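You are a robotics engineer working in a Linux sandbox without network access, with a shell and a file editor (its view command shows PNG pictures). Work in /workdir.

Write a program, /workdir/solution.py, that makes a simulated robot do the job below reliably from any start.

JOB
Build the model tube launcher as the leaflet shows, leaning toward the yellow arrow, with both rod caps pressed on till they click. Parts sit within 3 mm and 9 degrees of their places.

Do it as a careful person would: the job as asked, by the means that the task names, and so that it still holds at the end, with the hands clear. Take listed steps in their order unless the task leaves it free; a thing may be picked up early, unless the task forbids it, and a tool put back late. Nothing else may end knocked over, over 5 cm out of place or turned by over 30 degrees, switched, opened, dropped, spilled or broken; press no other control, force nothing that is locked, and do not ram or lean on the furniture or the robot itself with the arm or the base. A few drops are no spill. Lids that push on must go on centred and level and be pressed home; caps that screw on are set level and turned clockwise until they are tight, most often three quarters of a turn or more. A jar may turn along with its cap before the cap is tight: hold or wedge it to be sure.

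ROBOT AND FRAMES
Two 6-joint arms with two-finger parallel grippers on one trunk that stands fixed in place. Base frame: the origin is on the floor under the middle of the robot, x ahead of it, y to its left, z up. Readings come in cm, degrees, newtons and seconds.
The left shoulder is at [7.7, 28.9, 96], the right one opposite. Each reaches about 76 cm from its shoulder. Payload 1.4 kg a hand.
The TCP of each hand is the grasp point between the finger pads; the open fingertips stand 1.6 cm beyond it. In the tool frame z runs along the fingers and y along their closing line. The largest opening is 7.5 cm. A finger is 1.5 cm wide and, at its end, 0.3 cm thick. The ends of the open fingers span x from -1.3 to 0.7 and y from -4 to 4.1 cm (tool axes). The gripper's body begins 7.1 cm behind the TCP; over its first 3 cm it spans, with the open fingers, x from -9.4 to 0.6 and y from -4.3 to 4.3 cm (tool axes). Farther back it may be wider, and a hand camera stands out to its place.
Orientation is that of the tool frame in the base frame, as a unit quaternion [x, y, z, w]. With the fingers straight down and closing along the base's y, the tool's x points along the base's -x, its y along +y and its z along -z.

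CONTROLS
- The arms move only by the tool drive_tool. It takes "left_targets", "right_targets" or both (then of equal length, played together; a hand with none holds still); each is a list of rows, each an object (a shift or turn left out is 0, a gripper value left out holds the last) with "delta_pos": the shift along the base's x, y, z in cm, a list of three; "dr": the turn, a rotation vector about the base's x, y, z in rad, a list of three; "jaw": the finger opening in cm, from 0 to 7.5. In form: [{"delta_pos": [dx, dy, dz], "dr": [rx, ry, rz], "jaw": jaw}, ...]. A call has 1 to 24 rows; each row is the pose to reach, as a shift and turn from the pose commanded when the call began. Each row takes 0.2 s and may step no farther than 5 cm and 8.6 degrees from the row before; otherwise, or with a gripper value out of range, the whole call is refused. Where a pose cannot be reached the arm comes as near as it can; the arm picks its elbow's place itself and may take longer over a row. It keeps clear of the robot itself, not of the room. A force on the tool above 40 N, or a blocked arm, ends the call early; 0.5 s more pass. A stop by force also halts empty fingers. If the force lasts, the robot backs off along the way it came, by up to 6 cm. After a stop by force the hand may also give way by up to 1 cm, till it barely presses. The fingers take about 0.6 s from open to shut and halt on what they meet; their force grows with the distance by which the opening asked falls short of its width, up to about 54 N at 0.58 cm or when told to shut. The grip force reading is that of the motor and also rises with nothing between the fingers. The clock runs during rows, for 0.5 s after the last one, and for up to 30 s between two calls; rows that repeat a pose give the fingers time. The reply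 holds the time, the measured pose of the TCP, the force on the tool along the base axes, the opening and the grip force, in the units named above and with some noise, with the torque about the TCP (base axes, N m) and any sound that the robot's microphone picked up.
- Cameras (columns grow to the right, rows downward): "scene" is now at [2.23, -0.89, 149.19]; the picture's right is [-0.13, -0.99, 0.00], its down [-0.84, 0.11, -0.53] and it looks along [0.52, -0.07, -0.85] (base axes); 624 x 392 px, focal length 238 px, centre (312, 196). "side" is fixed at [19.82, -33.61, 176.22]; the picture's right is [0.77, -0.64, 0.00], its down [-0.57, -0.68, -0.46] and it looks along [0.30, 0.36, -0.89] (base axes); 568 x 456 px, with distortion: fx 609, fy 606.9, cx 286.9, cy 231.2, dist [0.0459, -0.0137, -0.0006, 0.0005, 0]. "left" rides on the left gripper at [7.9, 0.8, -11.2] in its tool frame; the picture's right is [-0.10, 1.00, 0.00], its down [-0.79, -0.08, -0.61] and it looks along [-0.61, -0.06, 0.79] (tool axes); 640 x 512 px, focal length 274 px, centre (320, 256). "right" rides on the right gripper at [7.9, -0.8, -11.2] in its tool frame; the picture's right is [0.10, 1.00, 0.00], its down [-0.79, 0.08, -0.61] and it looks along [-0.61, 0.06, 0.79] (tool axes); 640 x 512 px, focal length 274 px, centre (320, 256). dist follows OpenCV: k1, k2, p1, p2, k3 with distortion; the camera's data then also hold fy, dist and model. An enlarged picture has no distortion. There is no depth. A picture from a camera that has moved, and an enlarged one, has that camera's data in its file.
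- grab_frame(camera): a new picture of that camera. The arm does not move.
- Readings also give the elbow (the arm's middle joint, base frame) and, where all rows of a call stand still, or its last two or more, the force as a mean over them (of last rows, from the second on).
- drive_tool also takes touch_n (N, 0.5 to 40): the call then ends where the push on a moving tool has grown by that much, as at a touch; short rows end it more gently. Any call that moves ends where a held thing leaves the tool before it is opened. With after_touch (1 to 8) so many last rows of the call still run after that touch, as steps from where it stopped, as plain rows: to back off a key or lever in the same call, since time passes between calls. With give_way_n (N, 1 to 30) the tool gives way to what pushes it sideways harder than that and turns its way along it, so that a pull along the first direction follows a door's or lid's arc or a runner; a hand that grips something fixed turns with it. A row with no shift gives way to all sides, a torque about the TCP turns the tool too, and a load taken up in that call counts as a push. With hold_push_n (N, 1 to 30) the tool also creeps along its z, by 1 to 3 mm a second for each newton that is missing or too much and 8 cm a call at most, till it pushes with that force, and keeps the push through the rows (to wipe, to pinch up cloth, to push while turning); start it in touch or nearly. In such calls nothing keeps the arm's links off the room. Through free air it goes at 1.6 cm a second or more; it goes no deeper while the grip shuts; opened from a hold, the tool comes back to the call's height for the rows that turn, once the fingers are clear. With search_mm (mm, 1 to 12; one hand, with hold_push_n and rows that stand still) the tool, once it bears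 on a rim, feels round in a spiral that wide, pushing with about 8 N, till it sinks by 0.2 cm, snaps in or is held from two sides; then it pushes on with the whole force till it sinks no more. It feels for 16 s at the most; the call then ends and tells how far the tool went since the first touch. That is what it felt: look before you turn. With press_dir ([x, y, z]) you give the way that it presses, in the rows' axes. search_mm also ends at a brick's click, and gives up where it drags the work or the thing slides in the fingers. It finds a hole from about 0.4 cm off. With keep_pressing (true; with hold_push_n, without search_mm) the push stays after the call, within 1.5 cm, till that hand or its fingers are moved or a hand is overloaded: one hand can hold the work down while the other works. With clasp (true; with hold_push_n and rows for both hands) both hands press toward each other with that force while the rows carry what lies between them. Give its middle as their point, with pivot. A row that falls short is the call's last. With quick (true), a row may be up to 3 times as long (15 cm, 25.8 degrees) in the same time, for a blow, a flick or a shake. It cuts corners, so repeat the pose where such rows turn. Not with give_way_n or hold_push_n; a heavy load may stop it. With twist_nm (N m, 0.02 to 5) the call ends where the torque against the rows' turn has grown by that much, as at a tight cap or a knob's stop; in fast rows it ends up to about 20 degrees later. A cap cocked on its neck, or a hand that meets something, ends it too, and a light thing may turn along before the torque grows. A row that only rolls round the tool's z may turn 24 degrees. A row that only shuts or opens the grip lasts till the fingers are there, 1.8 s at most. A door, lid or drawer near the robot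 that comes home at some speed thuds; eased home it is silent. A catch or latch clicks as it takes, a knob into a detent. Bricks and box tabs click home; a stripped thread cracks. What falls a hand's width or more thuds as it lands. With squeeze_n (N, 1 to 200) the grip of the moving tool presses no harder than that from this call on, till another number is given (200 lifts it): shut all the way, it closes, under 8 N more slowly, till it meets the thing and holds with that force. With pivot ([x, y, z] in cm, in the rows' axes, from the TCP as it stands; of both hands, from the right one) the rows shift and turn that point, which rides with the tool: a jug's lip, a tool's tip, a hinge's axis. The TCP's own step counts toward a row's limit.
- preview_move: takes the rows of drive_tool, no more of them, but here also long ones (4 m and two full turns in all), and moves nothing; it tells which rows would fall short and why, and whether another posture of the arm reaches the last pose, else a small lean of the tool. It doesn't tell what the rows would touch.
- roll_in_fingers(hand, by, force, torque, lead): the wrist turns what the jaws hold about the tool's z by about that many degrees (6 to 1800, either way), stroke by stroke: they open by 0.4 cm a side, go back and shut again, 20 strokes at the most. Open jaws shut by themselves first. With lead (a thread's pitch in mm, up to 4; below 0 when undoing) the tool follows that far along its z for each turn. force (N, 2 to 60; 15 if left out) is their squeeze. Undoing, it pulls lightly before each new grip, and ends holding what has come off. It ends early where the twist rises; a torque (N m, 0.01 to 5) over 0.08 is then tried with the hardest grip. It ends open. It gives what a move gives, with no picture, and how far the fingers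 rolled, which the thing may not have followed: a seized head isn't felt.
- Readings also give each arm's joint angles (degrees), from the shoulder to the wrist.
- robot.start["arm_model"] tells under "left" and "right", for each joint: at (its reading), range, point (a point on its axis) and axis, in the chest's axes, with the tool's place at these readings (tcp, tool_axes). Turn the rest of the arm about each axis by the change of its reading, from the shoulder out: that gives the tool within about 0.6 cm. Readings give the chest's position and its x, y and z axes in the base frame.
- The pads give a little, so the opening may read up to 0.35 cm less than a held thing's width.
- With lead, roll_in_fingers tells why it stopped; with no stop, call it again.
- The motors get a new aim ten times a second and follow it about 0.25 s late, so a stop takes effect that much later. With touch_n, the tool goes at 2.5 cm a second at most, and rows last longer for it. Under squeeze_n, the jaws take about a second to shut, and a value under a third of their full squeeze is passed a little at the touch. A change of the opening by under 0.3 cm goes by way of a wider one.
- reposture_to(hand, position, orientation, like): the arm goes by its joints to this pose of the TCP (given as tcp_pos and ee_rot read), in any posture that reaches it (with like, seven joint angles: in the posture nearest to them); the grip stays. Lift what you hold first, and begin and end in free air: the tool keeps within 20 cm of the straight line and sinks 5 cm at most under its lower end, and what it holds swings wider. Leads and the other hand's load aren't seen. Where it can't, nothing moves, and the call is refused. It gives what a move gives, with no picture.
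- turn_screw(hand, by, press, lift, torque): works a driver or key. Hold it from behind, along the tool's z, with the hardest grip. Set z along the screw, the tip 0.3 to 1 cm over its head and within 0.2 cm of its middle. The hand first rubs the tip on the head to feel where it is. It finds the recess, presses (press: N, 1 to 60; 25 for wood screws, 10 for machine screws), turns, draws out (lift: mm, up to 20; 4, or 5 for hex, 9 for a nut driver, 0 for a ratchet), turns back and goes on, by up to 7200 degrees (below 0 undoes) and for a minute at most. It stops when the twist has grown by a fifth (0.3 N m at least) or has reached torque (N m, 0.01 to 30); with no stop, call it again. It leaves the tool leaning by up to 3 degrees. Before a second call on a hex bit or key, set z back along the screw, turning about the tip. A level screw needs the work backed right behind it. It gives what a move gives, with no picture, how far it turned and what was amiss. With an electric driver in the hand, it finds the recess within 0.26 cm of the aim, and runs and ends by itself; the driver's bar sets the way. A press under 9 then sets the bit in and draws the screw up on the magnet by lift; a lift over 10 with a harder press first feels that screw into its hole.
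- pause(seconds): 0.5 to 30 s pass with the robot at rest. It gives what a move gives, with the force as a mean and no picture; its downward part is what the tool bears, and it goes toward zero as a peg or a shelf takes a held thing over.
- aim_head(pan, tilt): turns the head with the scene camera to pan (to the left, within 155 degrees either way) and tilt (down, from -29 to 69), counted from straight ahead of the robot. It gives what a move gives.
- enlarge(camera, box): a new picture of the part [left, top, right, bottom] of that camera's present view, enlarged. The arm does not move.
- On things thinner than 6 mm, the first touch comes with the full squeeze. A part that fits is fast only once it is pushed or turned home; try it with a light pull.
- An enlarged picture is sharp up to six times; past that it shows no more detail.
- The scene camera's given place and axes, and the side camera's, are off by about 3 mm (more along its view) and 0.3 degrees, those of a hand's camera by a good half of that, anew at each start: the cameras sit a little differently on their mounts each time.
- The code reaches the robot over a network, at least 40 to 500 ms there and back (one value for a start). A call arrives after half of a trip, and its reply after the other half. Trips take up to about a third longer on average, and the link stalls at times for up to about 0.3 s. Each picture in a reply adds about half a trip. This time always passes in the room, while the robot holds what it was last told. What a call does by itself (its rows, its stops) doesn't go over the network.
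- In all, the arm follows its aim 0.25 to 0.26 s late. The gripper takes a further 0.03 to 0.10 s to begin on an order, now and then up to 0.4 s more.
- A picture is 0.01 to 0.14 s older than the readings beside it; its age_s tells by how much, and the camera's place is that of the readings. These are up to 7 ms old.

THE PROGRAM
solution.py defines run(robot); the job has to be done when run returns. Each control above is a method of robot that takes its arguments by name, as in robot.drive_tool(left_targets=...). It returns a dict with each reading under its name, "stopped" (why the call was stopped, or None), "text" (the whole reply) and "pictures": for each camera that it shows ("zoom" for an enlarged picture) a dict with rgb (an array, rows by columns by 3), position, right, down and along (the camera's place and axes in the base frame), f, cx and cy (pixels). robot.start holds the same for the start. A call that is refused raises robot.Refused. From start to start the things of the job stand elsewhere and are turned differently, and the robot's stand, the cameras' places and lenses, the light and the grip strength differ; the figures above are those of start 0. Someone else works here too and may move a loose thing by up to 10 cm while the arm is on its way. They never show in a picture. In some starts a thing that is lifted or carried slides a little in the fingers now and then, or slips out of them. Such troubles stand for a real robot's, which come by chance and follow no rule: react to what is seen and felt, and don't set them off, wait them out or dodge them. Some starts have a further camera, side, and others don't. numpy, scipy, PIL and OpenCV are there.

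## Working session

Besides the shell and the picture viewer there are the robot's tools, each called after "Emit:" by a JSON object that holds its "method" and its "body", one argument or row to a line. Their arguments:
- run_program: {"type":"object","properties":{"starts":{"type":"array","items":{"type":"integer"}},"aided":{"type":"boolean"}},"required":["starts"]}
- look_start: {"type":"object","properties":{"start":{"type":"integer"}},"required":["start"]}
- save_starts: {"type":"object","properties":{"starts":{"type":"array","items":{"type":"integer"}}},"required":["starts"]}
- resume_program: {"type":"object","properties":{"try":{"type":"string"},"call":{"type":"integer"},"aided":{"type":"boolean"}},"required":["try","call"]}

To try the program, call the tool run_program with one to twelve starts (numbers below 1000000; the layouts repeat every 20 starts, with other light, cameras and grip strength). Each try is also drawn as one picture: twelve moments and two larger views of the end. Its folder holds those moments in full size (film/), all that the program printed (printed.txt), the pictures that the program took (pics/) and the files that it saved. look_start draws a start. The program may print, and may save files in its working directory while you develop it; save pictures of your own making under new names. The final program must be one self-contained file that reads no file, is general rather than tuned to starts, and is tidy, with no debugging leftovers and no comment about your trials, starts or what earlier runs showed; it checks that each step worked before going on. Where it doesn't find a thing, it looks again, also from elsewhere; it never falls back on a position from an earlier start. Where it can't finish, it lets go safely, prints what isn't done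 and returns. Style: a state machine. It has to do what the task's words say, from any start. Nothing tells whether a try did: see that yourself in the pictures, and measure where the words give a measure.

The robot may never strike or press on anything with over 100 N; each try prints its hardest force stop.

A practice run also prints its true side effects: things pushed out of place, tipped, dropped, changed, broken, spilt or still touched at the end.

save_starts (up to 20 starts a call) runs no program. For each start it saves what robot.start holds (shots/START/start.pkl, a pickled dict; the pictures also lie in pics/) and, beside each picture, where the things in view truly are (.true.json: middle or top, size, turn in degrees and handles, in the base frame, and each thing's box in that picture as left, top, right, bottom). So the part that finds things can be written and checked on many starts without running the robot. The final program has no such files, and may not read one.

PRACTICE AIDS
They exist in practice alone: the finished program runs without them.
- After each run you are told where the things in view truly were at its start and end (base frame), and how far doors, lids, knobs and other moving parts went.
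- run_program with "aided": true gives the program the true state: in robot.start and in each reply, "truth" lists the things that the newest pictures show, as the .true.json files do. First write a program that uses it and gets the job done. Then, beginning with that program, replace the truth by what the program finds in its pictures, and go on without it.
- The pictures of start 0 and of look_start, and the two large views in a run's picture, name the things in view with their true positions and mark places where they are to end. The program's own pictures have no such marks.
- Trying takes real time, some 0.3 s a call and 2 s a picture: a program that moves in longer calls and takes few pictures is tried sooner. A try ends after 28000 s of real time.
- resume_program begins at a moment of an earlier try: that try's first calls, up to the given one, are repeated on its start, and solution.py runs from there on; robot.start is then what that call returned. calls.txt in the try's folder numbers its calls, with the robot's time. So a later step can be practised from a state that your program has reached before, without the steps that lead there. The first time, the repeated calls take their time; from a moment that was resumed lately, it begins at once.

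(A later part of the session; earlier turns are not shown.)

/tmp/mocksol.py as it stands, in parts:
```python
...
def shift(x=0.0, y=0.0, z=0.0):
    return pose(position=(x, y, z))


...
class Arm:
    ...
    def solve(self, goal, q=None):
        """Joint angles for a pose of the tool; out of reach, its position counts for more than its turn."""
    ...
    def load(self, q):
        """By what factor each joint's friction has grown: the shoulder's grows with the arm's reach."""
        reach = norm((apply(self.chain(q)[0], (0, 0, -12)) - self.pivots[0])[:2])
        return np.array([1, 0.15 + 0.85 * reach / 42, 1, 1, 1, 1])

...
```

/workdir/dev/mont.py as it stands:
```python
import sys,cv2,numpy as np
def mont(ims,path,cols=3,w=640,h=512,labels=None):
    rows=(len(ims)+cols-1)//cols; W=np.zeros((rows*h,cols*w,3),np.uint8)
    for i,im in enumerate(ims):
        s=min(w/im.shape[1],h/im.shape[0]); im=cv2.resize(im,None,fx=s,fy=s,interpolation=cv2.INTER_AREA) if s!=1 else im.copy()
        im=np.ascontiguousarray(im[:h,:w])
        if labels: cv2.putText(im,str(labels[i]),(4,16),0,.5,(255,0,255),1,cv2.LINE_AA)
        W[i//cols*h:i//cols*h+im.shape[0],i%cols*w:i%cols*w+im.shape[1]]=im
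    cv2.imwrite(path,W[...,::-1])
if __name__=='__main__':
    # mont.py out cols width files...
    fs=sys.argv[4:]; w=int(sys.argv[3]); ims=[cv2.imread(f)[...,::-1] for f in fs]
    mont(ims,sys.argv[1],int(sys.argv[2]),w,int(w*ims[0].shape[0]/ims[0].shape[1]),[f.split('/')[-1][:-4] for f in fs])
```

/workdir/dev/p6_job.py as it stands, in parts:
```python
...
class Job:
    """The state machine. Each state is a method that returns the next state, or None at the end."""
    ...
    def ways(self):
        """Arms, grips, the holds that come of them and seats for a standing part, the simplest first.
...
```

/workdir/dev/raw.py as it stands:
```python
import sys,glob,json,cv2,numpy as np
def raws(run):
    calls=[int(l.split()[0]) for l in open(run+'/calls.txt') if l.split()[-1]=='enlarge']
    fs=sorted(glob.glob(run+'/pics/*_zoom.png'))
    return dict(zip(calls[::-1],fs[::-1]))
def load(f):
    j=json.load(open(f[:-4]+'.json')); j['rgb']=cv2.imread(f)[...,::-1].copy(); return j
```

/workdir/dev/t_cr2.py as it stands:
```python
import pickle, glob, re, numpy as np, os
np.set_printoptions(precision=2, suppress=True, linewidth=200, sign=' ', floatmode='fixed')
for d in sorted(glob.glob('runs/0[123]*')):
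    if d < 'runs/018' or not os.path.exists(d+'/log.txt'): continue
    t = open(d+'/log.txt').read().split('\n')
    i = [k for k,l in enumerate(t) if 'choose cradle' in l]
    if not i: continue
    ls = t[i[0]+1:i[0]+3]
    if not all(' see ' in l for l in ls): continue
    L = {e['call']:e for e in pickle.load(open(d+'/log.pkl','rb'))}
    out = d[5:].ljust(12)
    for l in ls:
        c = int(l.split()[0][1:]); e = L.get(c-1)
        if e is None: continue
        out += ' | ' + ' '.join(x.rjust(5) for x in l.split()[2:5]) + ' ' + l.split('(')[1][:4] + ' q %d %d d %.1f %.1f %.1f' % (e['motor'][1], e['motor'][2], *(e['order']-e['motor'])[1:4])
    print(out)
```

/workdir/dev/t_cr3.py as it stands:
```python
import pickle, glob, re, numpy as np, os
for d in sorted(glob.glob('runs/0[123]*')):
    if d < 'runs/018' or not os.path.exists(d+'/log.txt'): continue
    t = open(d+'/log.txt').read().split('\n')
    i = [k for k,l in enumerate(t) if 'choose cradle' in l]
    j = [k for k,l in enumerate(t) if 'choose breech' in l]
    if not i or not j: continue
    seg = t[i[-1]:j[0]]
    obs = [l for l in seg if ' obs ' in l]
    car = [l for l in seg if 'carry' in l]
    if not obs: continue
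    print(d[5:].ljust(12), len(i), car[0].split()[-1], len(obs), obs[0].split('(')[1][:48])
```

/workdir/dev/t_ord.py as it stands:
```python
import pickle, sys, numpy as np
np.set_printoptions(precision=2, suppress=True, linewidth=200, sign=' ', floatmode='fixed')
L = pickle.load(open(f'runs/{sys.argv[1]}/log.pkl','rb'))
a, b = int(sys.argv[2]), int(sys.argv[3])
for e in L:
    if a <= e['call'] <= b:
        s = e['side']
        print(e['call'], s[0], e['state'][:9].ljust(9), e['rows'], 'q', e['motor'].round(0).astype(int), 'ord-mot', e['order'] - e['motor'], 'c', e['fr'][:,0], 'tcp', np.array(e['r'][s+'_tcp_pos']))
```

Emit:
{"method": "run_program", "body": {
  "starts": [55,53,56,50,45,38,40,48]
}}

```text
start 55: the program ran to its end; ended at 134 s after 37 calls; force stops 0; side effects: none; picture: runs/036_start55/film.png
truly, at the start (base frame, cm): launcher cradle middle [59.6, 22.0, 78.4], turned -90.0 degrees; breech plate middle [51.9, 22.0, 75.5], turned -90.0 degrees; spacer middle [44.0, -10.0, 76.1], turned -90.0 degrees; spacer middle [44.0, -15.5, 76.1], turned -90.0 degrees; guide plate middle [43.1, 22.0, 75.3], turned -90.0 degrees; red launch tube middle [58.0, -12.0, 80.3], turned -90.0 degrees; blue launch tube middle [58.0, -21.6, 80.3], turned -90.0 degrees; red launch tube middle [58.0, -16.8, 80.3], turned -90.0 degrees; blue launch tube middle [52.0, -16.8, 80.3], turned -90.0 degrees; red launch tube middle [52.0, -12.0, 80.3], turned -90.0 degrees; blue launch tube middle [52.0, -21.6, 80.3], turned -90.0 degrees; rod cap middle [44.0, -21.0, 75.6], turned -90.0 degrees; rod cap middle [44.0, -26.5, 75.6], turned -90.0 degrees; launcher mount middle [48.5, 3.0, 77.7], turned -90.0 degrees; launcher board middle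 [51.5, 3.0, 75.5], turned -90.0 degrees; teal t-shirt middle [44.8, -40.5, 76.2], its own corners (two of the hem, then the upper outer ends) [[49.9, -38.2, 74.3], [44.4, -41.1, 74.2], [41.6, -34.3, 74.1], [49.2, -52.0, 74.1]], the middle of its top edge [40.3, -44.0, 74.2], 22% lying open
truly, at the end (base frame, cm): launcher cradle middle [59.6, 22.0, 78.4], turned -90.0 degrees; breech plate middle [51.9, 22.0, 75.5], turned -90.0 degrees; spacer middle [44.0, -10.0, 76.1], turned -90.0 degrees; spacer middle [44.0, -15.5, 76.1], turned -90.0 degrees; guide plate middle [43.1, 22.0, 75.3], turned -90.0 degrees; red launch tube middle [58.0, -12.0, 80.3], turned -90.0 degrees; blue launch tube middle [58.0, -21.6, 80.3], turned -90.0 degrees; red launch tube middle [58.0, -16.8, 80.3], turned -90.0 degrees; blue launch tube middle [52.0, -16.8, 80.3], turned -90.0 degrees; red launch tube middle [52.0, -12.0, 80.3], turned -90.0 degrees; blue launch tube middle [52.0, -21.6, 80.3], turned -90.0 degrees; rod cap middle [44.0, -21.0, 75.6], turned -90.0 degrees; rod cap middle [44.0, -26.5, 75.6], turned -90.0 degrees; teal t-shirt middle [44.8, -40.5, 76.2], its own corners (two of the hem, then the upper outer ends) [[49.9, -38.2, 74.3], [44.4, -41.1, 74.2], [41.6, -34.3, 74.1], [49.2, -52.0, 74.1]], the middle of its top edge [40.3, -44.0, 74.2], 22% lying open; orange t-shirt middle [46.7, 46.5, 76.5], its own corners (two of the hem, then the upper outer ends) [[45.2, 42.7, 74.2], [50.2, 46.7, 77.9], [57.4, 48.7, 75.8], [36.2, 41.3, 74.1]], the middle of its top edge [52.0, 58.4, 74.5], 22% lying open
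arm reaches the cradle and its place
Trouble: no arm reaches the cradle and its place
Trouble: no arm reaches the cradle and its place
Trouble: no arm reaches the cradle and its place
Trouble: no arm reaches the cradle and its place
Trouble: no arm reaches the cradle and its place
Trouble: no arm reaches the cradle and its place
Trouble: no arm reaches the cradle and its place
Not done: cradle, breech plate, spacer, spacer, guide plate, rod cap, rod cap, red tube, blue tube, red tube, blue tube,

start 53: the program ran to its end; ended at 146 s after 68 calls; force stops 0; side effects: none; picture: runs/036_start53/film.png
truly, at the start (base frame, cm): launcher cradle middle [59.6, 22.0, 78.4], turned -90.0 degrees; breech plate middle [51.9, 22.0, 75.5], turned -90.0 degrees; spacer middle [44.0, -10.0, 76.1], turned -90.0 degrees; spacer middle [44.0, -15.5, 76.1], turned -90.0 degrees; guide plate middle [43.1, 22.0, 75.3], turned -90.0 degrees; red launch tube middle [58.0, -12.0, 80.3], turned -90.0 degrees; blue launch tube middle [58.0, -21.6, 80.3], turned -90.0 degrees; red launch tube middle [58.0, -16.8, 80.3], turned -90.0 degrees; blue launch tube middle [52.0, -16.8, 80.3], turned -90.0 degrees; red launch tube middle [52.0, -12.0, 80.3], turned -90.0 degrees; blue launch tube middle [52.0, -21.6, 80.3], turned -90.0 degrees; rod cap middle [44.0, -21.0, 75.6], turned -90.0 degrees; rod cap middle [44.0, -26.5, 75.6], turned -90.0 degrees; launcher mount middle [48.5, 3.0, 77.7], turned -90.0 degrees; teal t-shirt middle [44.8, -40.5, 76.2], its own corners (two of the hem, then the upper outer ends) [[49.9, -38.2, 74.3], [44.4, -41.1, 74.2], [41.6, -34.3, 74.1], [49.2, -52.0, 74.1]], the middle of its top edge [40.3, -44.0, 74.2], 22% lying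 open; launcher board middle [51.5, 3.0, 75.5], turned -90.0 degrees
truly, at the end (base frame, cm): launcher cradle middle [47.6, 3.0, 82.9], turned -90.0 degrees; breech plate middle [48.1, 2.9, 82.3], turned -90.0 degrees; spacer middle [44.0, -10.0, 76.1], turned -90.0 degrees; spacer middle [44.0, -15.5, 76.1], turned -90.0 degrees; guide plate middle [43.1, 22.0, 75.3], turned -90.0 degrees; red launch tube middle [58.0, -12.0, 80.3], turned -90.0 degrees; blue launch tube middle [58.0, -21.6, 80.3], turned -90.0 degrees; red launch tube middle [58.0, -16.8, 80.3], turned -90.0 degrees; blue launch tube middle [52.0, -16.8, 80.3], turned -90.0 degrees; red launch tube middle [52.0, -12.0, 80.3], turned -90.0 degrees; blue launch tube middle [52.0, -21.6, 80.3], turned -90.0 degrees; rod cap middle [44.0, -21.0, 75.6], turned -90.0 degrees; rod cap middle [44.0, -26.5, 75.6], turned -90.0 degrees; launcher mount middle [48.5, 3.0, 77.7], turned -90.0 degrees; launcher board middle [51.5, 3.0, 75.5], turned -90.0 degrees; teal t-shirt middle [44.8, -40.5, 76.2], its own corners (two of the hem, then the upper outer ends) [[49.9, -38.2, 74.3], [44.4, -41.1, 74.2], [41.6, -34.3, 74.1], [49.2, -52.0, 74.1]], the middle of its top edge [40.3, -44.0, 74.2], 22% lying open

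start 56: the program ran to its end; ended at 162 s after 74 calls; force stops 0; side effects: none; picture: runs/036_start56/film.png
truly, at the start (base frame, cm): launcher cradle middle [59.6, 22.0, 78.4], turned -90.0 degrees; breech plate middle [51.9, 22.0, 75.5], turned -90.0 degrees; spacer middle [44.0, -10.0, 76.1], turned -90.0 degrees; spacer middle [44.0, -15.5, 76.1], turned -90.0 degrees; guide plate middle [43.1, 22.0, 75.3], turned -90.0 degrees; red launch tube middle [58.0, -12.0, 80.3], turned -90.0 degrees; blue launch tube middle [58.0, -21.6, 80.3], turned -90.0 degrees; red launch tube middle [58.0, -16.8, 80.3], turned -90.0 degrees; blue launch tube middle [52.0, -16.8, 80.3], turned -90.0 degrees; red launch tube middle [52.0, -12.0, 80.3], turned -90.0 degrees; blue launch tube middle [52.0, -21.6, 80.3], turned -90.0 degrees; rod cap middle [44.0, -21.0, 75.6], turned -90.0 degrees; rod cap middle [44.0, -26.5, 75.6], turned -90.0 degrees; launcher mount middle [48.5, 3.0, 77.7], turned -90.0 degrees; launcher board middle [51.5, 3.0, 75.5], turned -90.0 degrees; teal t-shirt middle [44.8, -40.5, 76.2], its own corners (two of the hem, then the upper outer ends) [[49.9, -38.2, 74.3], [44.4, -41.1, 74.2], [41.6, -34.3, 74.1], [49.2, -52.0, 74.1]], the middle of its top edge [40.3, -44.0, 74.2], 22% lying open
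truly, at the end (base frame, cm): launcher cradle middle [47.7, 2.9, 82.9], turned -88.0 degrees; breech plate middle [48.2, 2.9, 82.3], turned -88.0 degrees; spacer middle [44.0, -10.0, 76.1], turned -90.0 degrees; spacer middle [44.0, -15.5, 76.1], turned -90.0 degrees; guide plate middle [43.1, 22.0, 75.3], turned -90.0 degrees; red launch tube middle [58.0, -12.0, 80.3], turned -90.0 degrees; blue launch tube middle [58.0, -21.6, 80.3], turned -90.0 degrees; red launch tube middle [58.0, -16.8, 80.3], turned -90.0 degrees; blue launch tube middle [52.0, -16.8, 80.3], turned -90.0 degrees; red launch tube middle [52.0, -12.0, 80.3], turned -90.0 degrees; blue launch tube middle [52.0, -21.6, 80.3], turned -90.0 degrees; rod cap middle [44.0, -21.0, 75.6], turned -90.0 degrees; rod cap middle [44.0, -26.5, 75.6], turned -90.0 degrees; launcher mount middle [48.5, 2.9, 77.7], turned -90.0 degrees; launcher board middle [51.5, 3.0, 75.5], turned -90.0 degrees; teal t-shirt middle [44.8, -40.5, 76.2], its own corners (two of the hem, then the upper outer ends) [[49.9, -38.2, 74.3], [44.4, -41.1, 74.2], [41.6, -34.3, 74.1], [49.2, -52.0, 74.1]], the middle of its top edge [40.3, -44.0, 74.2], 22% lying open

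start 50: the program ran to its end; ended at 180 s after 79 calls; force stops 0; side effects: none; picture: runs/036_start50/film.png
truly, at the start (base frame, cm): launcher cradle middle [59.6, 22.0, 78.4], turned -90.0 degrees; breech plate middle [51.9, 22.0, 75.5], turned -90.0 degrees; spacer middle [44.0, -10.0, 76.1], turned -90.0 degrees; spacer middle [44.0, -15.5, 76.1], turned -90.0 degrees; guide plate middle [43.1, 22.0, 75.3], turned -90.0 degrees; red launch tube middle [58.0, -12.0, 80.3], turned -90.0 degrees; blue launch tube middle [58.0, -21.6, 80.3], turned -90.0 degrees; red launch tube middle [58.0, -16.8, 80.3], turned -90.0 degrees; blue launch tube middle [52.0, -16.8, 80.3], turned -90.0 degrees; red launch tube middle [52.0, -12.0, 80.3], turned -90.0 degrees; blue launch tube middle [52.0, -21.6, 80.3], turned -90.0 degrees; rod cap middle [44.0, -21.0, 75.6], turned -90.0 degrees; rod cap middle [44.0, -26.5, 75.6], turned -90.0 degrees; teal t-shirt middle [44.8, -40.5, 76.2], its own corners (two of the hem, then the upper outer ends) [[49.9, -38.2, 74.3], [44.4, -41.1, 74.2], [41.6, -34.3, 74.1], [49.2, -52.0, 74.1]], the middle of its top edge [40.3, -44.0, 74.2], 22% lying open; launcher mount middle [48.5, 3.0, 77.7], turned -90.0 degrees; launcher board middle [51.5, 3.0, 75.5], turned -90.0 degrees
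truly, at the end (base frame, cm): launcher cradle middle [47.6, 3.0, 82.9], turned -90.0 degrees; breech plate middle [48.1, 3.1, 82.3], turned -90.0 degrees; spacer middle [44.0, -10.0, 76.1], turned -90.0 degrees; spacer middle [44.0, -15.5, 76.1], turned -90.0 degrees; guide plate middle [43.1, 22.0, 75.3], turned -90.0 degrees; red launch tube middle [58.0, -12.0, 80.3], turned -90.0 degrees; blue launch tube middle [58.0, -21.6, 80.3], turned -90.0 degrees; red launch tube middle [58.0, -16.8, 80.3], turned -90.0 degrees; blue launch tube middle [52.0, -16.8, 80.3], turned -90.0 degrees; red launch tube middle [52.0, -12.0, 80.3], turned -90.0 degrees; blue launch tube middle [52.0, -21.6, 80.3], turned -90.0 degrees; rod cap middle [44.0, -21.0, 75.6], turned -90.0 degrees; rod cap middle [44.0, -26.5, 75.6], turned -90.0 degrees; launcher mount middle [48.5, 3.0, 77.7], turned -90.0 degrees; launcher board middle [51.5, 3.0, 75.5], turned -90.0 degrees; teal t-shirt middle [44.8, -40.5, 76.2], its own corners (two of the hem, then the upper outer ends) [[49.9, -38.2, 74.3], [44.4, -41.1, 74.2], [41.6, -34.3, 74.1], [49.2, -52.0, 74.1]], the middle of its top edge [40.3, -44.0, 74.2], 22% lying open

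start 45: the program ran to its end; ended at 160 s after 75 calls; force stops 0; side effects: none; picture: runs/036_start45/film.png
truly, at the start (base frame, cm): launcher cradle middle [59.6, 22.0, 78.4], turned -90.0 degrees; breech plate middle [51.9, 22.0, 75.5], turned -90.0 degrees; spacer middle [44.0, -10.0, 76.1], turned -90.0 degrees; spacer middle [44.0, -15.5, 76.1], turned -90.0 degrees; guide plate middle [43.1, 22.0, 75.3], turned -90.0 degrees; red launch tube middle [58.0, -12.0, 80.3], turned -90.0 degrees; blue launch tube middle [58.0, -21.6, 80.3], turned -90.0 degrees; red launch tube middle [58.0, -16.8, 80.3], turned -90.0 degrees; blue launch tube middle [52.0, -16.8, 80.3], turned -90.0 degrees; red launch tube middle [52.0, -12.0, 80.3], turned -90.0 degrees; blue launch tube middle [52.0, -21.6, 80.3], turned -90.0 degrees; rod cap middle [44.0, -21.0, 75.6], turned -90.0 degrees; rod cap middle [44.0, -26.5, 75.6], turned -90.0 degrees; launcher mount middle [48.5, 3.0, 77.7], turned -90.0 degrees; launcher board middle [51.5, 3.0, 75.5], turned -90.0 degrees; teal t-shirt middle [44.8, -40.5, 76.2], its own corners (two of the hem, then the upper outer ends) [[49.9, -38.2, 74.3], [44.4, -41.1, 74.2], [41.6, -34.3, 74.1], [49.2, -52.0, 74.1]], the middle of its top edge [40.3, -44.0, 74.2], 22% lying open
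truly, at the end (base frame, cm): launcher cradle middle [47.6, 2.9, 82.9], turned -90.0 degrees; breech plate middle [48.1, 2.9, 82.3], turned -90.0 degrees; spacer middle [44.0, -10.0, 76.1], turned -90.0 degrees; spacer middle [44.0, -15.5, 76.1], turned -90.0 degrees; guide plate middle [43.1, 22.0, 75.3], turned -90.0 degrees; red launch tube middle [58.0, -12.0, 80.3], turned -90.0 degrees; blue launch tube middle [58.0, -21.6, 80.3], turned -90.0 degrees; red launch tube middle [58.0, -16.8, 80.3], turned -90.0 degrees; blue launch tube middle [52.0, -16.8, 80.3], turned -90.0 degrees; red launch tube middle [52.0, -12.0, 80.3], turned -90.0 degrees; blue launch tube middle [52.0, -21.6, 80.3], turned -90.0 degrees; rod cap middle [44.0, -21.0, 75.6], turned -90.0 degrees; rod cap middle [44.0, -26.5, 75.6], turned -90.0 degrees; launcher mount middle [48.5, 3.0, 77.7], turned -90.0 degrees; launcher board middle [51.5, 3.0, 75.5], turned -90.0 degrees; teal t-shirt middle [44.8, -40.5, 76.2], its own corners (two of the hem, then the upper outer ends) [[49.9, -38.2, 74.3], [44.4, -41.1, 74.2], [41.6, -34.3, 74.1], [49.2, -52.0, 74.1]], the middle of its top edge [40.3, -44.0, 74.2], 22% lying open

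start 38: the program ran to its end; ended at 176 s after 74 calls; force stops 0; side effects: none; picture: runs/036_start38/film.png
truly, at the start (base frame, cm): launcher cradle middle [59.6, 22.0, 78.4], turned -90.0 degrees; breech plate middle [51.9, 22.0, 75.5], turned -90.0 degrees; spacer middle [44.0, -10.0, 76.1], turned -90.0 degrees; spacer middle [44.0, -15.5, 76.1], turned -90.0 degrees; guide plate middle [43.1, 22.0, 75.3], turned -90.0 degrees; red launch tube middle [58.0, -12.0, 80.3], turned -90.0 degrees; blue launch tube middle [58.0, -21.6, 80.3], turned -90.0 degrees; red launch tube middle [58.0, -16.8, 80.3], turned -90.0 degrees; blue launch tube middle [52.0, -16.8, 80.3], turned -90.0 degrees; red launch tube middle [52.0, -12.0, 80.3], turned -90.0 degrees; blue launch tube middle [52.0, -21.6, 80.3], turned -90.0 degrees; rod cap middle [44.0, -21.0, 75.6], turned -90.0 degrees; rod cap middle [44.0, -26.5, 75.6], turned -90.0 degrees; launcher mount middle [48.5, 3.0, 77.7], turned -90.0 degrees; teal t-shirt middle [44.8, -40.5, 76.2], its own corners (two of the hem, then the upper outer ends) [[49.9, -38.2, 74.3], [44.4, -41.1, 74.2], [41.6, -34.3, 74.1], [49.2, -52.0, 74.1]], the middle of its top edge [40.3, -44.0, 74.2], 22% lying open; launcher board middle [51.5, 3.0, 75.5], turned -90.0 degrees
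truly, at the end (base frame, cm): launcher cradle middle [47.7, 2.9, 82.9], turned -90.0 degrees; breech plate middle [48.2, 2.9, 82.3], turned -90.0 degrees; spacer middle [44.0, -10.0, 76.1], turned -90.0 degrees; spacer middle [44.0, -15.5, 76.1], turned -90.0 degrees; guide plate middle [43.1, 22.0, 75.3], turned -90.0 degrees; red launch tube middle [58.0, -12.0, 80.3], turned -90.0 degrees; blue launch tube middle [58.0, -21.6, 80.3], turned -90.0 degrees; red launch tube middle [58.0, -16.8, 80.3], turned -90.0 degrees; blue launch tube middle [52.0, -16.8, 80.3], turned -90.0 degrees; red launch tube middle [52.0, -12.0, 80.3], turned -90.0 degrees; blue launch tube middle [52.0, -21.6, 80.3], turned -90.0 degrees; rod cap middle [44.0, -21.0, 75.6], turned -90.0 degrees; rod cap middle [44.0, -26.5, 75.6], turned -90.0 degrees; launcher mount middle [48.5, 3.0, 77.7], turned -90.0 degrees; launcher board middle [51.5, 3.0, 75.5], turned -90.0 degrees; teal t-shirt middle [44.8, -40.5, 76.2], its own corners (two of the hem, then the upper outer ends) [[49.9, -38.2, 74.3], [44.4, -41.1, 74.2], [41.6, -34.3, 74.1], [49.2, -52.0, 74.1]], the middle of its top edge [40.3, -44.0, 74.2], 22% lying open

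start 40: the program ran to its end; ended at 145 s after 71 calls; force stops 0; side effects: none; picture: runs/036_start40/film.png
truly, at the start (base frame, cm): launcher cradle middle [59.6, 22.0, 78.4], turned -90.0 degrees; breech plate middle [51.9, 22.0, 75.5], turned -90.0 degrees; spacer middle [44.0, -10.0, 76.1], turned -90.0 degrees; spacer middle [44.0, -15.5, 76.1], turned -90.0 degrees; guide plate middle [43.1, 22.0, 75.3], turned -90.0 degrees; red launch tube middle [58.0, -12.0, 80.3], turned -90.0 degrees; blue launch tube middle [58.0, -21.6, 80.3], turned -90.0 degrees; red launch tube middle [58.0, -16.8, 80.3], turned -90.0 degrees; blue launch tube middle [52.0, -16.8, 80.3], turned -90.0 degrees; red launch tube middle [52.0, -12.0, 80.3], turned -90.0 degrees; blue launch tube middle [52.0, -21.6, 80.3], turned -90.0 degrees; rod cap middle [44.0, -21.0, 75.6], turned -90.0 degrees; rod cap middle [44.0, -26.5, 75.6], turned -90.0 degrees; teal t-shirt middle [44.8, -40.5, 76.2], its own corners (two of the hem, then the upper outer ends) [[49.9, -38.2, 74.3], [44.4, -41.1, 74.2], [41.6, -34.3, 74.1], [49.2, -52.0, 74.1]], the middle of its top edge [40.3, -44.0, 74.2], 22% lying open; launcher mount middle [48.5, 3.0, 77.7], turned -90.0 degrees; launcher board middle [51.5, 3.0, 75.5], turned -90.0 degrees
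truly, at the end (base frame, cm): launcher cradle middle [47.6, 2.9, 82.9], turned -90.0 degrees; breech plate middle [48.2, 2.9, 82.3], turned -90.0 degrees; spacer middle [44.0, -10.0, 76.1], turned -90.0 degrees; spacer middle [44.0, -15.5, 76.1], turned -90.0 degrees; guide plate middle [43.1, 22.0, 75.3], turned -90.0 degrees; red launch tube middle [58.0, -12.0, 80.3], turned -90.0 degrees; blue launch tube middle [58.0, -21.6, 80.3], turned -90.0 degrees; red launch tube middle [58.0, -16.8, 80.3], turned -90.0 degrees; blue launch tube middle [52.0, -16.8, 80.3], turned -90.0 degrees; red launch tube middle [52.0, -12.0, 80.3], turned -90.0 degrees; blue launch tube middle [52.0, -21.6, 80.3], turned -90.0 degrees; rod cap middle [44.0, -21.0, 75.6], turned -90.0 degrees; rod cap middle [44.0, -26.5, 75.6], turned -90.0 degrees; launcher mount middle [48.5, 2.9, 77.7], turned -90.0 degrees; launcher board middle [51.5, 3.0, 75.5], turned -90.0 degrees; teal t-shirt middle [44.8, -40.5, 76.2], its own corners (two of the hem, then the upper outer ends) [[49.9, -38.2, 74.3], [44.4, -41.1, 74.2], [41.6, -34.3, 74.1], [49.2, -52.0, 74.1]], the middle of its top edge [40.3, -44.0, 74.2], 22% lying open

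start 48: the program ran to its end; ended at 156 s after 75 calls; force stops 0; side effects: none; picture: runs/036_start48/film.png
truly, at the start (base frame, cm): launcher cradle middle [59.6, 22.0, 78.4], turned -90.0 degrees; breech plate middle [51.9, 22.0, 75.5], turned -90.0 degrees; spacer middle [44.0, -10.0, 76.1], turned -90.0 degrees; spacer middle [44.0, -15.5, 76.1], turned -90.0 degrees; guide plate middle [43.1, 22.0, 75.3], turned -90.0 degrees; red launch tube middle [58.0, -12.0, 80.3], turned -90.0 degrees; blue launch tube middle [58.0, -21.6, 80.3], turned -90.0 degrees; red launch tube middle [58.0, -16.8, 80.3], turned -90.0 degrees; blue launch tube middle [52.0, -16.8, 80.3], turned -90.0 degrees; red launch tube middle [52.0, -12.0, 80.3], turned -90.0 degrees; blue launch tube middle [52.0, -21.6, 80.3], turned -90.0 degrees; rod cap middle [44.0, -21.0, 75.6], turned -90.0 degrees; rod cap middle [44.0, -26.5, 75.6], turned -90.0 degrees; launcher mount middle [48.5, 3.0, 77.7], turned -90.0 degrees; teal t-shirt middle [44.8, -40.5, 76.2], its own corners (two of the hem, then the upper outer ends) [[49.9, -38.2, 74.3], [44.4, -41.1, 74.2], [41.6, -34.3, 74.1], [49.2, -52.0, 74.1]], the middle of its top edge [40.3, -44.0, 74.2], 22% lying open; launcher board middle [51.5, 3.0, 75.5], turned -90.0 degrees
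truly, at the end (base frame, cm): launcher cradle middle [47.7, 3.0, 82.9], turned -90.0 degrees; breech plate middle [48.2, 3.0, 82.3], turned -90.0 degrees; spacer middle [44.0, -10.0, 76.1], turned -90.0 degrees; spacer middle [44.0, -15.5, 76.1], turned -90.0 degrees; guide plate middle [43.1, 22.0, 75.3], turned -90.0 degrees; red launch tube middle [58.0, -12.0, 80.3], turned -90.0 degrees; blue launch tube middle [58.0, -21.6, 80.3], turned -90.0 degrees; red launch tube middle [58.0, -16.8, 80.3], turned -90.0 degrees; blue launch tube middle [52.0, -16.8, 80.3], turned -90.0 degrees; red launch tube middle [52.0, -12.0, 80.3], turned -90.0 degrees; blue launch tube middle [52.0, -21.6, 80.3], turned -90.0 degrees; rod cap middle [44.0, -21.0, 75.6], turned -90.0 degrees; rod cap middle [44.0, -26.5, 75.6], turned -90.0 degrees; launcher mount middle [48.5, 3.0, 77.7], turned -90.0 degrees; launcher board middle [51.5, 3.0, 75.5], turned -90.0 degrees; teal t-shirt middle [44.8, -40.5, 76.2], its own corners (two of the hem, then the upper outer ends) [[49.9, -38.2, 74.3], [44.4, -41.1, 74.2], [41.6, -34.3, 74.1], [49.2, -52.0, 74.1]], the middle of its top edge [40.3, -44.0, 74.2], 22% lying open
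```

```bash
cd /workdir; head -12 runs/036_start55/log.txt | cut -c1-200; tail -2 runs/036_start55/log.txt; sed -i "s/d < 'runs\/018'/d < 'runs\/036'/" dev/t_cr2.py dev/t_cr3.py; python3 dev/t_cr2.py;  python3 dev/t_cr3.py; cat > dev/t_way4.py <<'E'
from lib import *
run='/workdir/runs/036_start55'
S=pickle.load(open(sorted(glob.glob(run+'/state*.pkl'))[0],'rb'))
class R: start=S['start']; Refused=Exception
j=Job(R); j.mount,j.launcher,j.rack=S['mount'],S['launcher'],S['rack']
for a,d in zip(j.arms,S['arms']): vars(a).update(d)
j.part=S['loose']['cradle'][0]; print(j.part[:3,3], j.arms[0].pivots[0], j.arms[0].origin, j.arms[0].offset)
for n,(arm,grip,hold,seat,spot) in enumerate(j.ways()):
    if arm.side=='left' and n%2==1 and n>12: print(n//2,[arm.solve(g,arm.EASY_POSTURE).round() for g in (j.part@grip, j.launcher@seat@hold, j.launcher@seat@shift(z=7)@hold)])
E
cd dev; python3 t_way4.py
```

```text
#0 find_mount 
#11 calibrate 
  #21 calibrate  (0.91/507 -6.1 11.7 2.9 r 1.8 2.6 0.8) (0.89/493 -2.3 -6.9 2.7 r -2.5 0.4 5.1) 
#21 survey 
   loose {'cradle': [[60.5, 21.9, 74.6, 0]], 'rod cap': [[44.1, -21.0, 74.5, 0], [44.1, -26.5, 74.5, 0]], 'guide plate': [[43.3, 22.0, 74.4, 0]], 'spacer': [[44.1, -10.0, 74.4, 0], [44.1, -15.5, 74.4,
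#23 choose cradle t=60 
Trouble: no arm reaches the cradle and its place
#23 recover cradle t=60 open 7.50
#23 survey 
   loose {'cradle': [[60.5, 21.9, 74.6, 0]], 'rod cap': [[44.1, -21.0, 74.5, 0], [44.1, -26.5, 74.5, 0]], 'guide plate': [[43.3, 22.0, 74.4, 0]], 'spacer': [[44.1, -10.0, 74.4, 0], [44.1, -15.5, 74.4,
#25 choose cradle t=60 
Trouble: no arm reaches the cradle and its place
left offset [-3.24 -0.18 -0.80] [-1.29  0.03 -0.49] eye [  7.77   0.87 -11.00] fr [-0.00 -0.20 -0.21 -0.23 -0.00  0.00] [ 0.39  1.74  0.98  1.30  1.01  0.75]
right offset [-0.67 -0.17  5.53] [-0.13 -0.42 -0.51] eye [  8.01  -0.69 -11.33] fr [ 0.00 -0.30 -0.18 -0.18 -0.01  0.00] [ 0.33  1.82  1.06  1.29  1.05  0.84]
036_start38  | -15.6   2.7 -43.2 0.96 q 66 38 d 2.1 -0.8 -0.8 |  -0.7  -1.9  -5.0 0.98 q 69 42 d 2.3 -0.1 -0.8
036_start40  | -14.8   0.2 -45.8 0.95 q 65 39 d 2.1 -2.4 -0.5 |  -0.7  -1.8  -3.4 0.98 q 69 43 d 2.2 -1.2 0.3
036_start45  | -14.6  -1.4 -45.2 0.96 q 64 41 d 3.0 -3.4 0.2 |  -2.7   0.1 -10.2 0.98 q 67 44 d 2.5 -0.5 -0.5
036_start48  | -18.1   7.8 -48.7 0.96 q 65 38 d 2.6 -1.2 0.0 |  -2.6  -2.0  -5.4 0.98 q 68 42 d 2.1 -0.3 -0.6
036_start50  | -15.2  -1.0 -48.5 0.96 q 64 40 d 2.7 -3.2 -0.1 |  -1.0  -0.9  -8.1 0.98 q 68 43 d 1.8 0.5 -1.3
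036_start53  | -18.6   3.1 -43.9 0.97 q 67 36 d 0.9 0.5 -2.2 |  -4.9   5.5  -8.9 0.98 q 71 36 d 1.6 0.3 -1.8
036_start56  | -14.1   2.5 -45.3 0.94 q 65 39 d 2.0 -2.0 -1.0 |  -1.6  -2.0  -5.3 0.97 q 67 45 d 2.3 -0.3 -0.6
036_start38  1 5.02 4 0.97/277 -0.7 -0.3 -2.3 r 0 2.9 -0.7) 
036_start40  1 5.02 5 0.96/275 -0.8 -0.3 -1.5 r -0.1 3.0 -1.2) 
036_start45  1 5.03 5 0.96/277 -1.0 -1.1 -1.9 r -0.6 3.4 -0.7) 
036_start48  1 4.99 4 0.95/279 -0.5 -0.5 -4.5 r -0.1 1.8 -1.0) 
036_start50  1 5.02 6 0.95/273 -0.9 -0.6 -1.8 r -0.3 3.1 -0.7) 
036_start53  1 4.96 4 0.92/253 -0.1 0.4 0.4 r 0.3 0.3 -1.5) 
036_start56  1 5.02 4 0.97/278 -0.8 -0.3 -2.8 r -0.1 2.6 -0.8) 
[60.48 21.88 74.58] [ 6.01 30.   91.91] [-1.29  0.03 -0.49] [ 0.    0.    0.   -3.24 -0.18 -0.8 ]
6 [array([  6.,  72.,  38.,  63.,  71., -82.]), array([ 30.,  58.,  56.,  59.,  73., -58.]), array([ 30.,  56.,  43.,  74.,  73., -58.])]
7 [array([  6.,  72.,  38.,  63.,  71., -82.]), array([ 30.,  58.,  56.,  59.,  73., -58.]), array([ 30.,  56.,  43.,  74.,  73., -58.])]
8 [array([  6.,  72.,  39.,  63.,  71., -83.]), array([ 30.,  58.,  56.,  59.,  73., -58.]), array([ 30.,  56.,  43.,  74.,  73., -58.])]
9 [array([  6.,  69.,  43.,  60.,  71., -83.]), array([ 30.,  58.,  56.,  59.,  73., -58.]), array([ 30.,  56.,  43.,  74.,  73., -58.])]
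10 [array([  7.,  68.,  47.,  57.,  71., -83.]), array([ 30.,  58.,  56.,  59.,  73., -58.]), array([ 30.,  56.,  43.,  74.,  73., -58.])]
11 [array([  7.,  66.,  50.,  54.,  72., -83.]), array([ 30.,  58.,  56.,  59.,  73., -58.]), array([ 30.,  56.,  43.,  74.,  73., -58.])]
12 [array([  7.,  64.,  53.,  51.,  72., -82.]), array([ 30.,  58.,  56.,  59.,  73., -58.]), array([ 30.,  56.,  43.,  74.,  73., -58.])]
13 [array([  7.,  63.,  56.,  49.,  72., -82.]), array([ 30.,  58.,  56.,  59.,  73., -58.]), array([ 30.,  56.,  43.,  74.,  73., -58.])]
14 [array([  7.,  62.,  59.,  46.,  72., -82.]), array([ 30.,  58.,  56.,  59.,  73., -58.]), array([ 30.,  56.,  43.,  74.,  73., -58.])]
15 [array([  7.,  60.,  62.,  44.,  72., -82.]), array([ 30.,  58.,  56.,  59.,  73., -58.]), array([ 30.,  56.,  43.,  74.,  73., -58.])]
```

```bash
cd /workdir; python3 dev/t_ord.py 036_start53 1 40 | cut -c1-150; sed -n 6,24p runs/036_start53/log.txt | cut -c1-150
```

```text
1 l find_moun 5 q [ 32  18  82  80  91  32] ord-mot [-0.08  1.12 -1.77  0.85 -0.11 -0.04] c [ 0.00 -0.35 -0.20 -0.20  0.00  0.00] tcp [ 31.52  11.73  
2 l find_moun 7 q [ 29  13  85  77  88  29] ord-mot [-0.62 -1.84  0.67 -1.43 -1.35 -0.74] c [ 0.00 -0.35 -0.20 -0.20  0.00  0.00] tcp [  31.83   12.69
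3 l find_moun 7 q [ 31  17  83  80  91  32] ord-mot [ 0.97  1.25 -1.80  1.03  1.51  0.81] c [-0.00 -0.35 -0.20 -0.20 -0.00  0.00] tcp [ 31.38  11.99  
4 l find_moun 13 q [-10  -6 106  69  89  -9] ord-mot [-0.54 -1.56  1.44 -1.62 -1.75 -1.69] c [-0.00 -0.33 -0.20 -0.19  0.00  0.01] tcp [ 30.12  34.70 
5 l find_moun 12 q [-36   0 102  66  81 -35] ord-mot [-0.71  0.93 -1.23 -1.10 -1.52 -1.04] c [-0.00 -0.33 -0.20 -0.19  0.00  0.01] tcp [ 29.16  47.11 
6 r find_moun 5 q [ 13   9  93  78  89  12] ord-mot [ 0.07 -0.34 -1.79  0.63 -0.00  0.04] c [ 0.00 -0.35 -0.20 -0.20  0.00  0.00] tcp [ 31.82 -22.82  
7 r find_moun 7 q [ 10   4  96  75  92  10] ord-mot [-0.49 -1.55  0.59 -1.01  0.92 -1.00] c [ 0.00 -0.35 -0.20 -0.20  0.00  0.00] tcp [ 32.22 -25.27  
8 r find_moun 7 q [ 13   9  93  79  89  12] ord-mot [ 0.42  0.58 -1.17  0.19 -1.18  0.91] c [-0.00 -0.35 -0.20 -0.20 -0.00 -0.00] tcp [ 31.47 -22.86  
9 r find_moun 20 q [-36   0 102  66  82 -36] ord-mot [-0.74  0.64 -1.26 -1.31 -1.64 -0.83] c [-0.00 -0.34 -0.21 -0.22  0.00 -0.00] tcp [ 29.01 -47.05 
13 l calibrate 16 q [  30   29   68   66  100   29] ord-mot [ 0.61  1.51 -1.33  1.06  1.27  1.02] c [-0.01 -0.13 -0.21 -0.22  0.01  0.02] tcp [ 43.50 
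14 l calibrate 15 q [  33   36   76   51  101   32] ord-mot [ 0.26  1.50  1.07 -1.64  0.18 -0.29] c [-0.01 -0.13 -0.21 -0.22  0.01  0.02] tcp [ 44.72 
16 l calibrate 16 q [ 12   5  96  63  94  14] ord-mot [-0.77 -0.84  0.56 -1.33 -1.92 -2.01] c [-0.01 -0.11 -0.21 -0.22  0.01  0.02] tcp [ 37.58  23.49
17 l calibrate 16 q [-36   2  99  70  82 -32] ord-mot [-0.43  0.85 -0.73  0.47 -1.32 -0.68] c [-0.01 -0.11 -0.21 -0.22  0.01  0.02] tcp [ 28.77  46.43
18 r calibrate 16 q [  34   28   70   67  100   32] ord-mot [ 0.18  1.36 -1.69  1.18  1.59  1.21] c [-0.01 -0.12 -0.23 -0.26  0.00  0.00] tcp [41.47 -
19 r calibrate 16 q [  39   44   63   57  102   37] ord-mot [ 0.19  1.72  0.51 -1.04  0.59  0.19] c [-0.01 -0.12 -0.23 -0.26  0.00  0.00] tcp [44.62 -
21 r calibrate 16 q [ 13   1  99  62  93  14] ord-mot [-0.76 -0.71  0.63 -1.74 -1.63 -2.20] c [-0.01 -0.16 -0.24 -0.27 -0.00  0.00] tcp [ 36.07 -22.94
22 r calibrate 16 q [-36   0 101  68  80 -34] ord-mot [-0.30  1.14 -1.47  0.44 -1.41 -0.53] c [-0.01 -0.16 -0.24 -0.27 -0.00  0.00] tcp [ 28.92 -46.27
25 l approach  15 q [  4  40  67  64  74 -70] ord-mot [ 0.42  1.69 -1.84  1.70 -1.32 -1.40] c [-0.01 -0.09 -0.20 -0.20  0.00  0.02] tcp [ 52.54  26.19
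26 l approach  14 q [  7  68  36  68  72 -79] ord-mot [ 0.28  0.89  0.50 -2.20 -0.08  0.25] c [-0.01 -0.09 -0.20 -0.20  0.00  0.02] tcp [ 59.85  22.33
28 l approach  10 q [  7  72  37  63  72 -80] ord-mot [-0.06  1.56  0.26 -1.79 -0.03 -0.77] c [-0.01 -0.09 -0.20 -0.20  0.00  0.02] tcp [ 60.67  22.72
30 l approach  6 q [  6  70  41  60  72 -80] ord-mot [-0.56 -1.69  0.25 -1.09 -0.04 -0.09] c [-0.01 -0.09 -0.20 -0.20  0.00  0.02] tcp [ 60.38  22.81 
31 l approach  4 q [  6  72  39  61  72 -80] ord-mot [-0.53  1.38 -0.09  0.43 -0.01  0.07] c [-0.00 -0.15 -0.23 -0.19  0.01  0.04] tcp [ 60.34  22.85 
32 l close cra 3 q [  6  72  38  62  72 -80] ord-mot [-0.04 -0.52  0.85 -0.64  0.08  0.04] c [-0.00 -0.15 -0.23 -0.19  0.01  0.04] tcp [ 60.53  22.78 
33 l close cra 8 q [  6  70  37  65  72 -80] ord-mot [ 0.00 -3.57  0.28 -0.15  0.01  0.60] c [-0.00 -0.15 -0.23 -0.19  0.01  0.04] tcp [ 59.90  22.85 
34 l carry cra 24 q [ 30  57  50  66  74 -56] ord-mot [ 0.17  1.22  1.76 -1.95  0.04  0.16] c [-0.00 -0.15 -0.23 -0.19  0.01  0.04] tcp [ 48.59   4.15
36 l insert cr 11 q [ 30  56  56  59  73 -54] ord-mot [ 0.57 -2.42  0.90 -1.21 -1.07  0.63] c [ 0.01 -0.15 -0.23 -0.19  0.03  0.04] tcp [ 48.35   3.93
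38 l insert cr 6 q [ 30  56  57  58  73 -54] ord-mot [-0.37  1.75  0.99 -1.55 -1.16 -0.67] c [ 0.01 -0.19 -0.21 -0.18  0.03  0.05] tcp [ 48.48   4.23 
40 l insert cr 7 q [ 30  57  57  58  73 -54] ord-mot [-0.06  1.43  1.68 -2.11  0.04  0.01] c [ 0.01 -0.19 -0.21 -0.18  0.03  0.05] tcp [ 48.47   4.16 
#24 choose cradle t=59 
  #27 see -18.6 3.1 -43.9 r 0 0 -0.4  (0.97/356 4.8 1.0 -1.8 r 0 0.2 0.1)
  #29 see -4.9 5.5 -8.9 r -0.5 -0.1 0.3  (0.98/318 -0.2 1.2 0.6 r 0.0 0 0.1)
#33 carry open 4.96
  #35 obs 2.3 1.2 37.8 r 0.6 0.2 -1.4  (0.92/253 -0.1 0.4 0.4 r 0.3 0.3 -1.5) (0.99/136 -1.6 -1.1 0.4 r -0.3 0.3 0)
  #37 obs -0.2 -0.6 14.9 r 0.1 0.0 0.2  (0.95/262 0 0 0.0 r 0 0 0.0) (0.93/162 1.1 1.3 -0.5 r -0.1 0.0 0.2)
  #39 obs -0.3 -0.3 8.7 r -0.1 0 -0.1  (0.95/261 0 0 0 r 0 0.0 0) (0.92/162 0.6 0.9 0.3 r 0.2 0.0 0.1)
  #41 obs -0.2 -0.2 0.4 r 0.1 0.3 0  (0.95/262 0 0 0.0 r 0.0 0 0.0) (0.91/168 0.2 -0.2 -0.1 r 0 0 0)
  #44 check  (1.00/125 0.2 -0.5 0.1 r 0 -0.1 0.0) (0.97/354 -0.2 -0.2 0.2 r 0.0 0.0 0) 
#44 choose breech plate t=105 
  #47 see -11.2 -2.7 -30.2 r 0 -0.1 0.2  (0.98/319 1.0 3.1 -0.6 r 0.1 0.2 0.2)
  #49 see -2.1 0.9 -7.8 r 0.0 -0.1 0.0  (0.95/310 0 -0.2 0.3 r 0.0 0.0 0.0)
#52 carry open 5.49
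  #55 obs 1.5 0.7 85.3 r 0.0 0.8 0.1  (0.97/293 -0.1 0 -1.8 r 0.2 0.3 0) (0.98/176 -1.0 -1.1 0.2 r 0.0 -0.1 -0.2)
  #57 obs -0.5 -1.5 66.3 r -0.3 0.2 -0.2  (0.95/287 0 0 0.1 r 0 -0.1 0.0) (0.99/150 1.6 2.1 0 r 0.0 0 0.3)
  #59 obs -0.3 -0.2 58.2 r 0.2 0.1 0.0  (0.97/294 0 0 0 r 0.0 0.0 0.0) (0.98/131 -0.1 -0.5 -0.3 r 0 0.0 -0.3)
  #61 obs 0 -0.4 39.7 r 0.3 -0.1 -0.3  (0.98/277 0 0 0.0 r 0 0.0 0.0) (0.91/144 -1.0 -0.4 -0.2 r -0.2 0.2 0.1)
  #63 obs -0.5 -0.5 22.0 r 0.1 0.1 0  (0.98/271 0 0 0 r 0.0 0.0 0) (0.92/156 0.4 -0.5 0.0 r 0 -0.1 0.0)
  #65 obs -0.1 -0.4 2.9 r 0.1 0.1 0.0  (0.99/274 0 0 0.0 r 0 0 0.0) (0.94/159 0 0.1 -0.4 r 0.2 0.0 -0.1)
```

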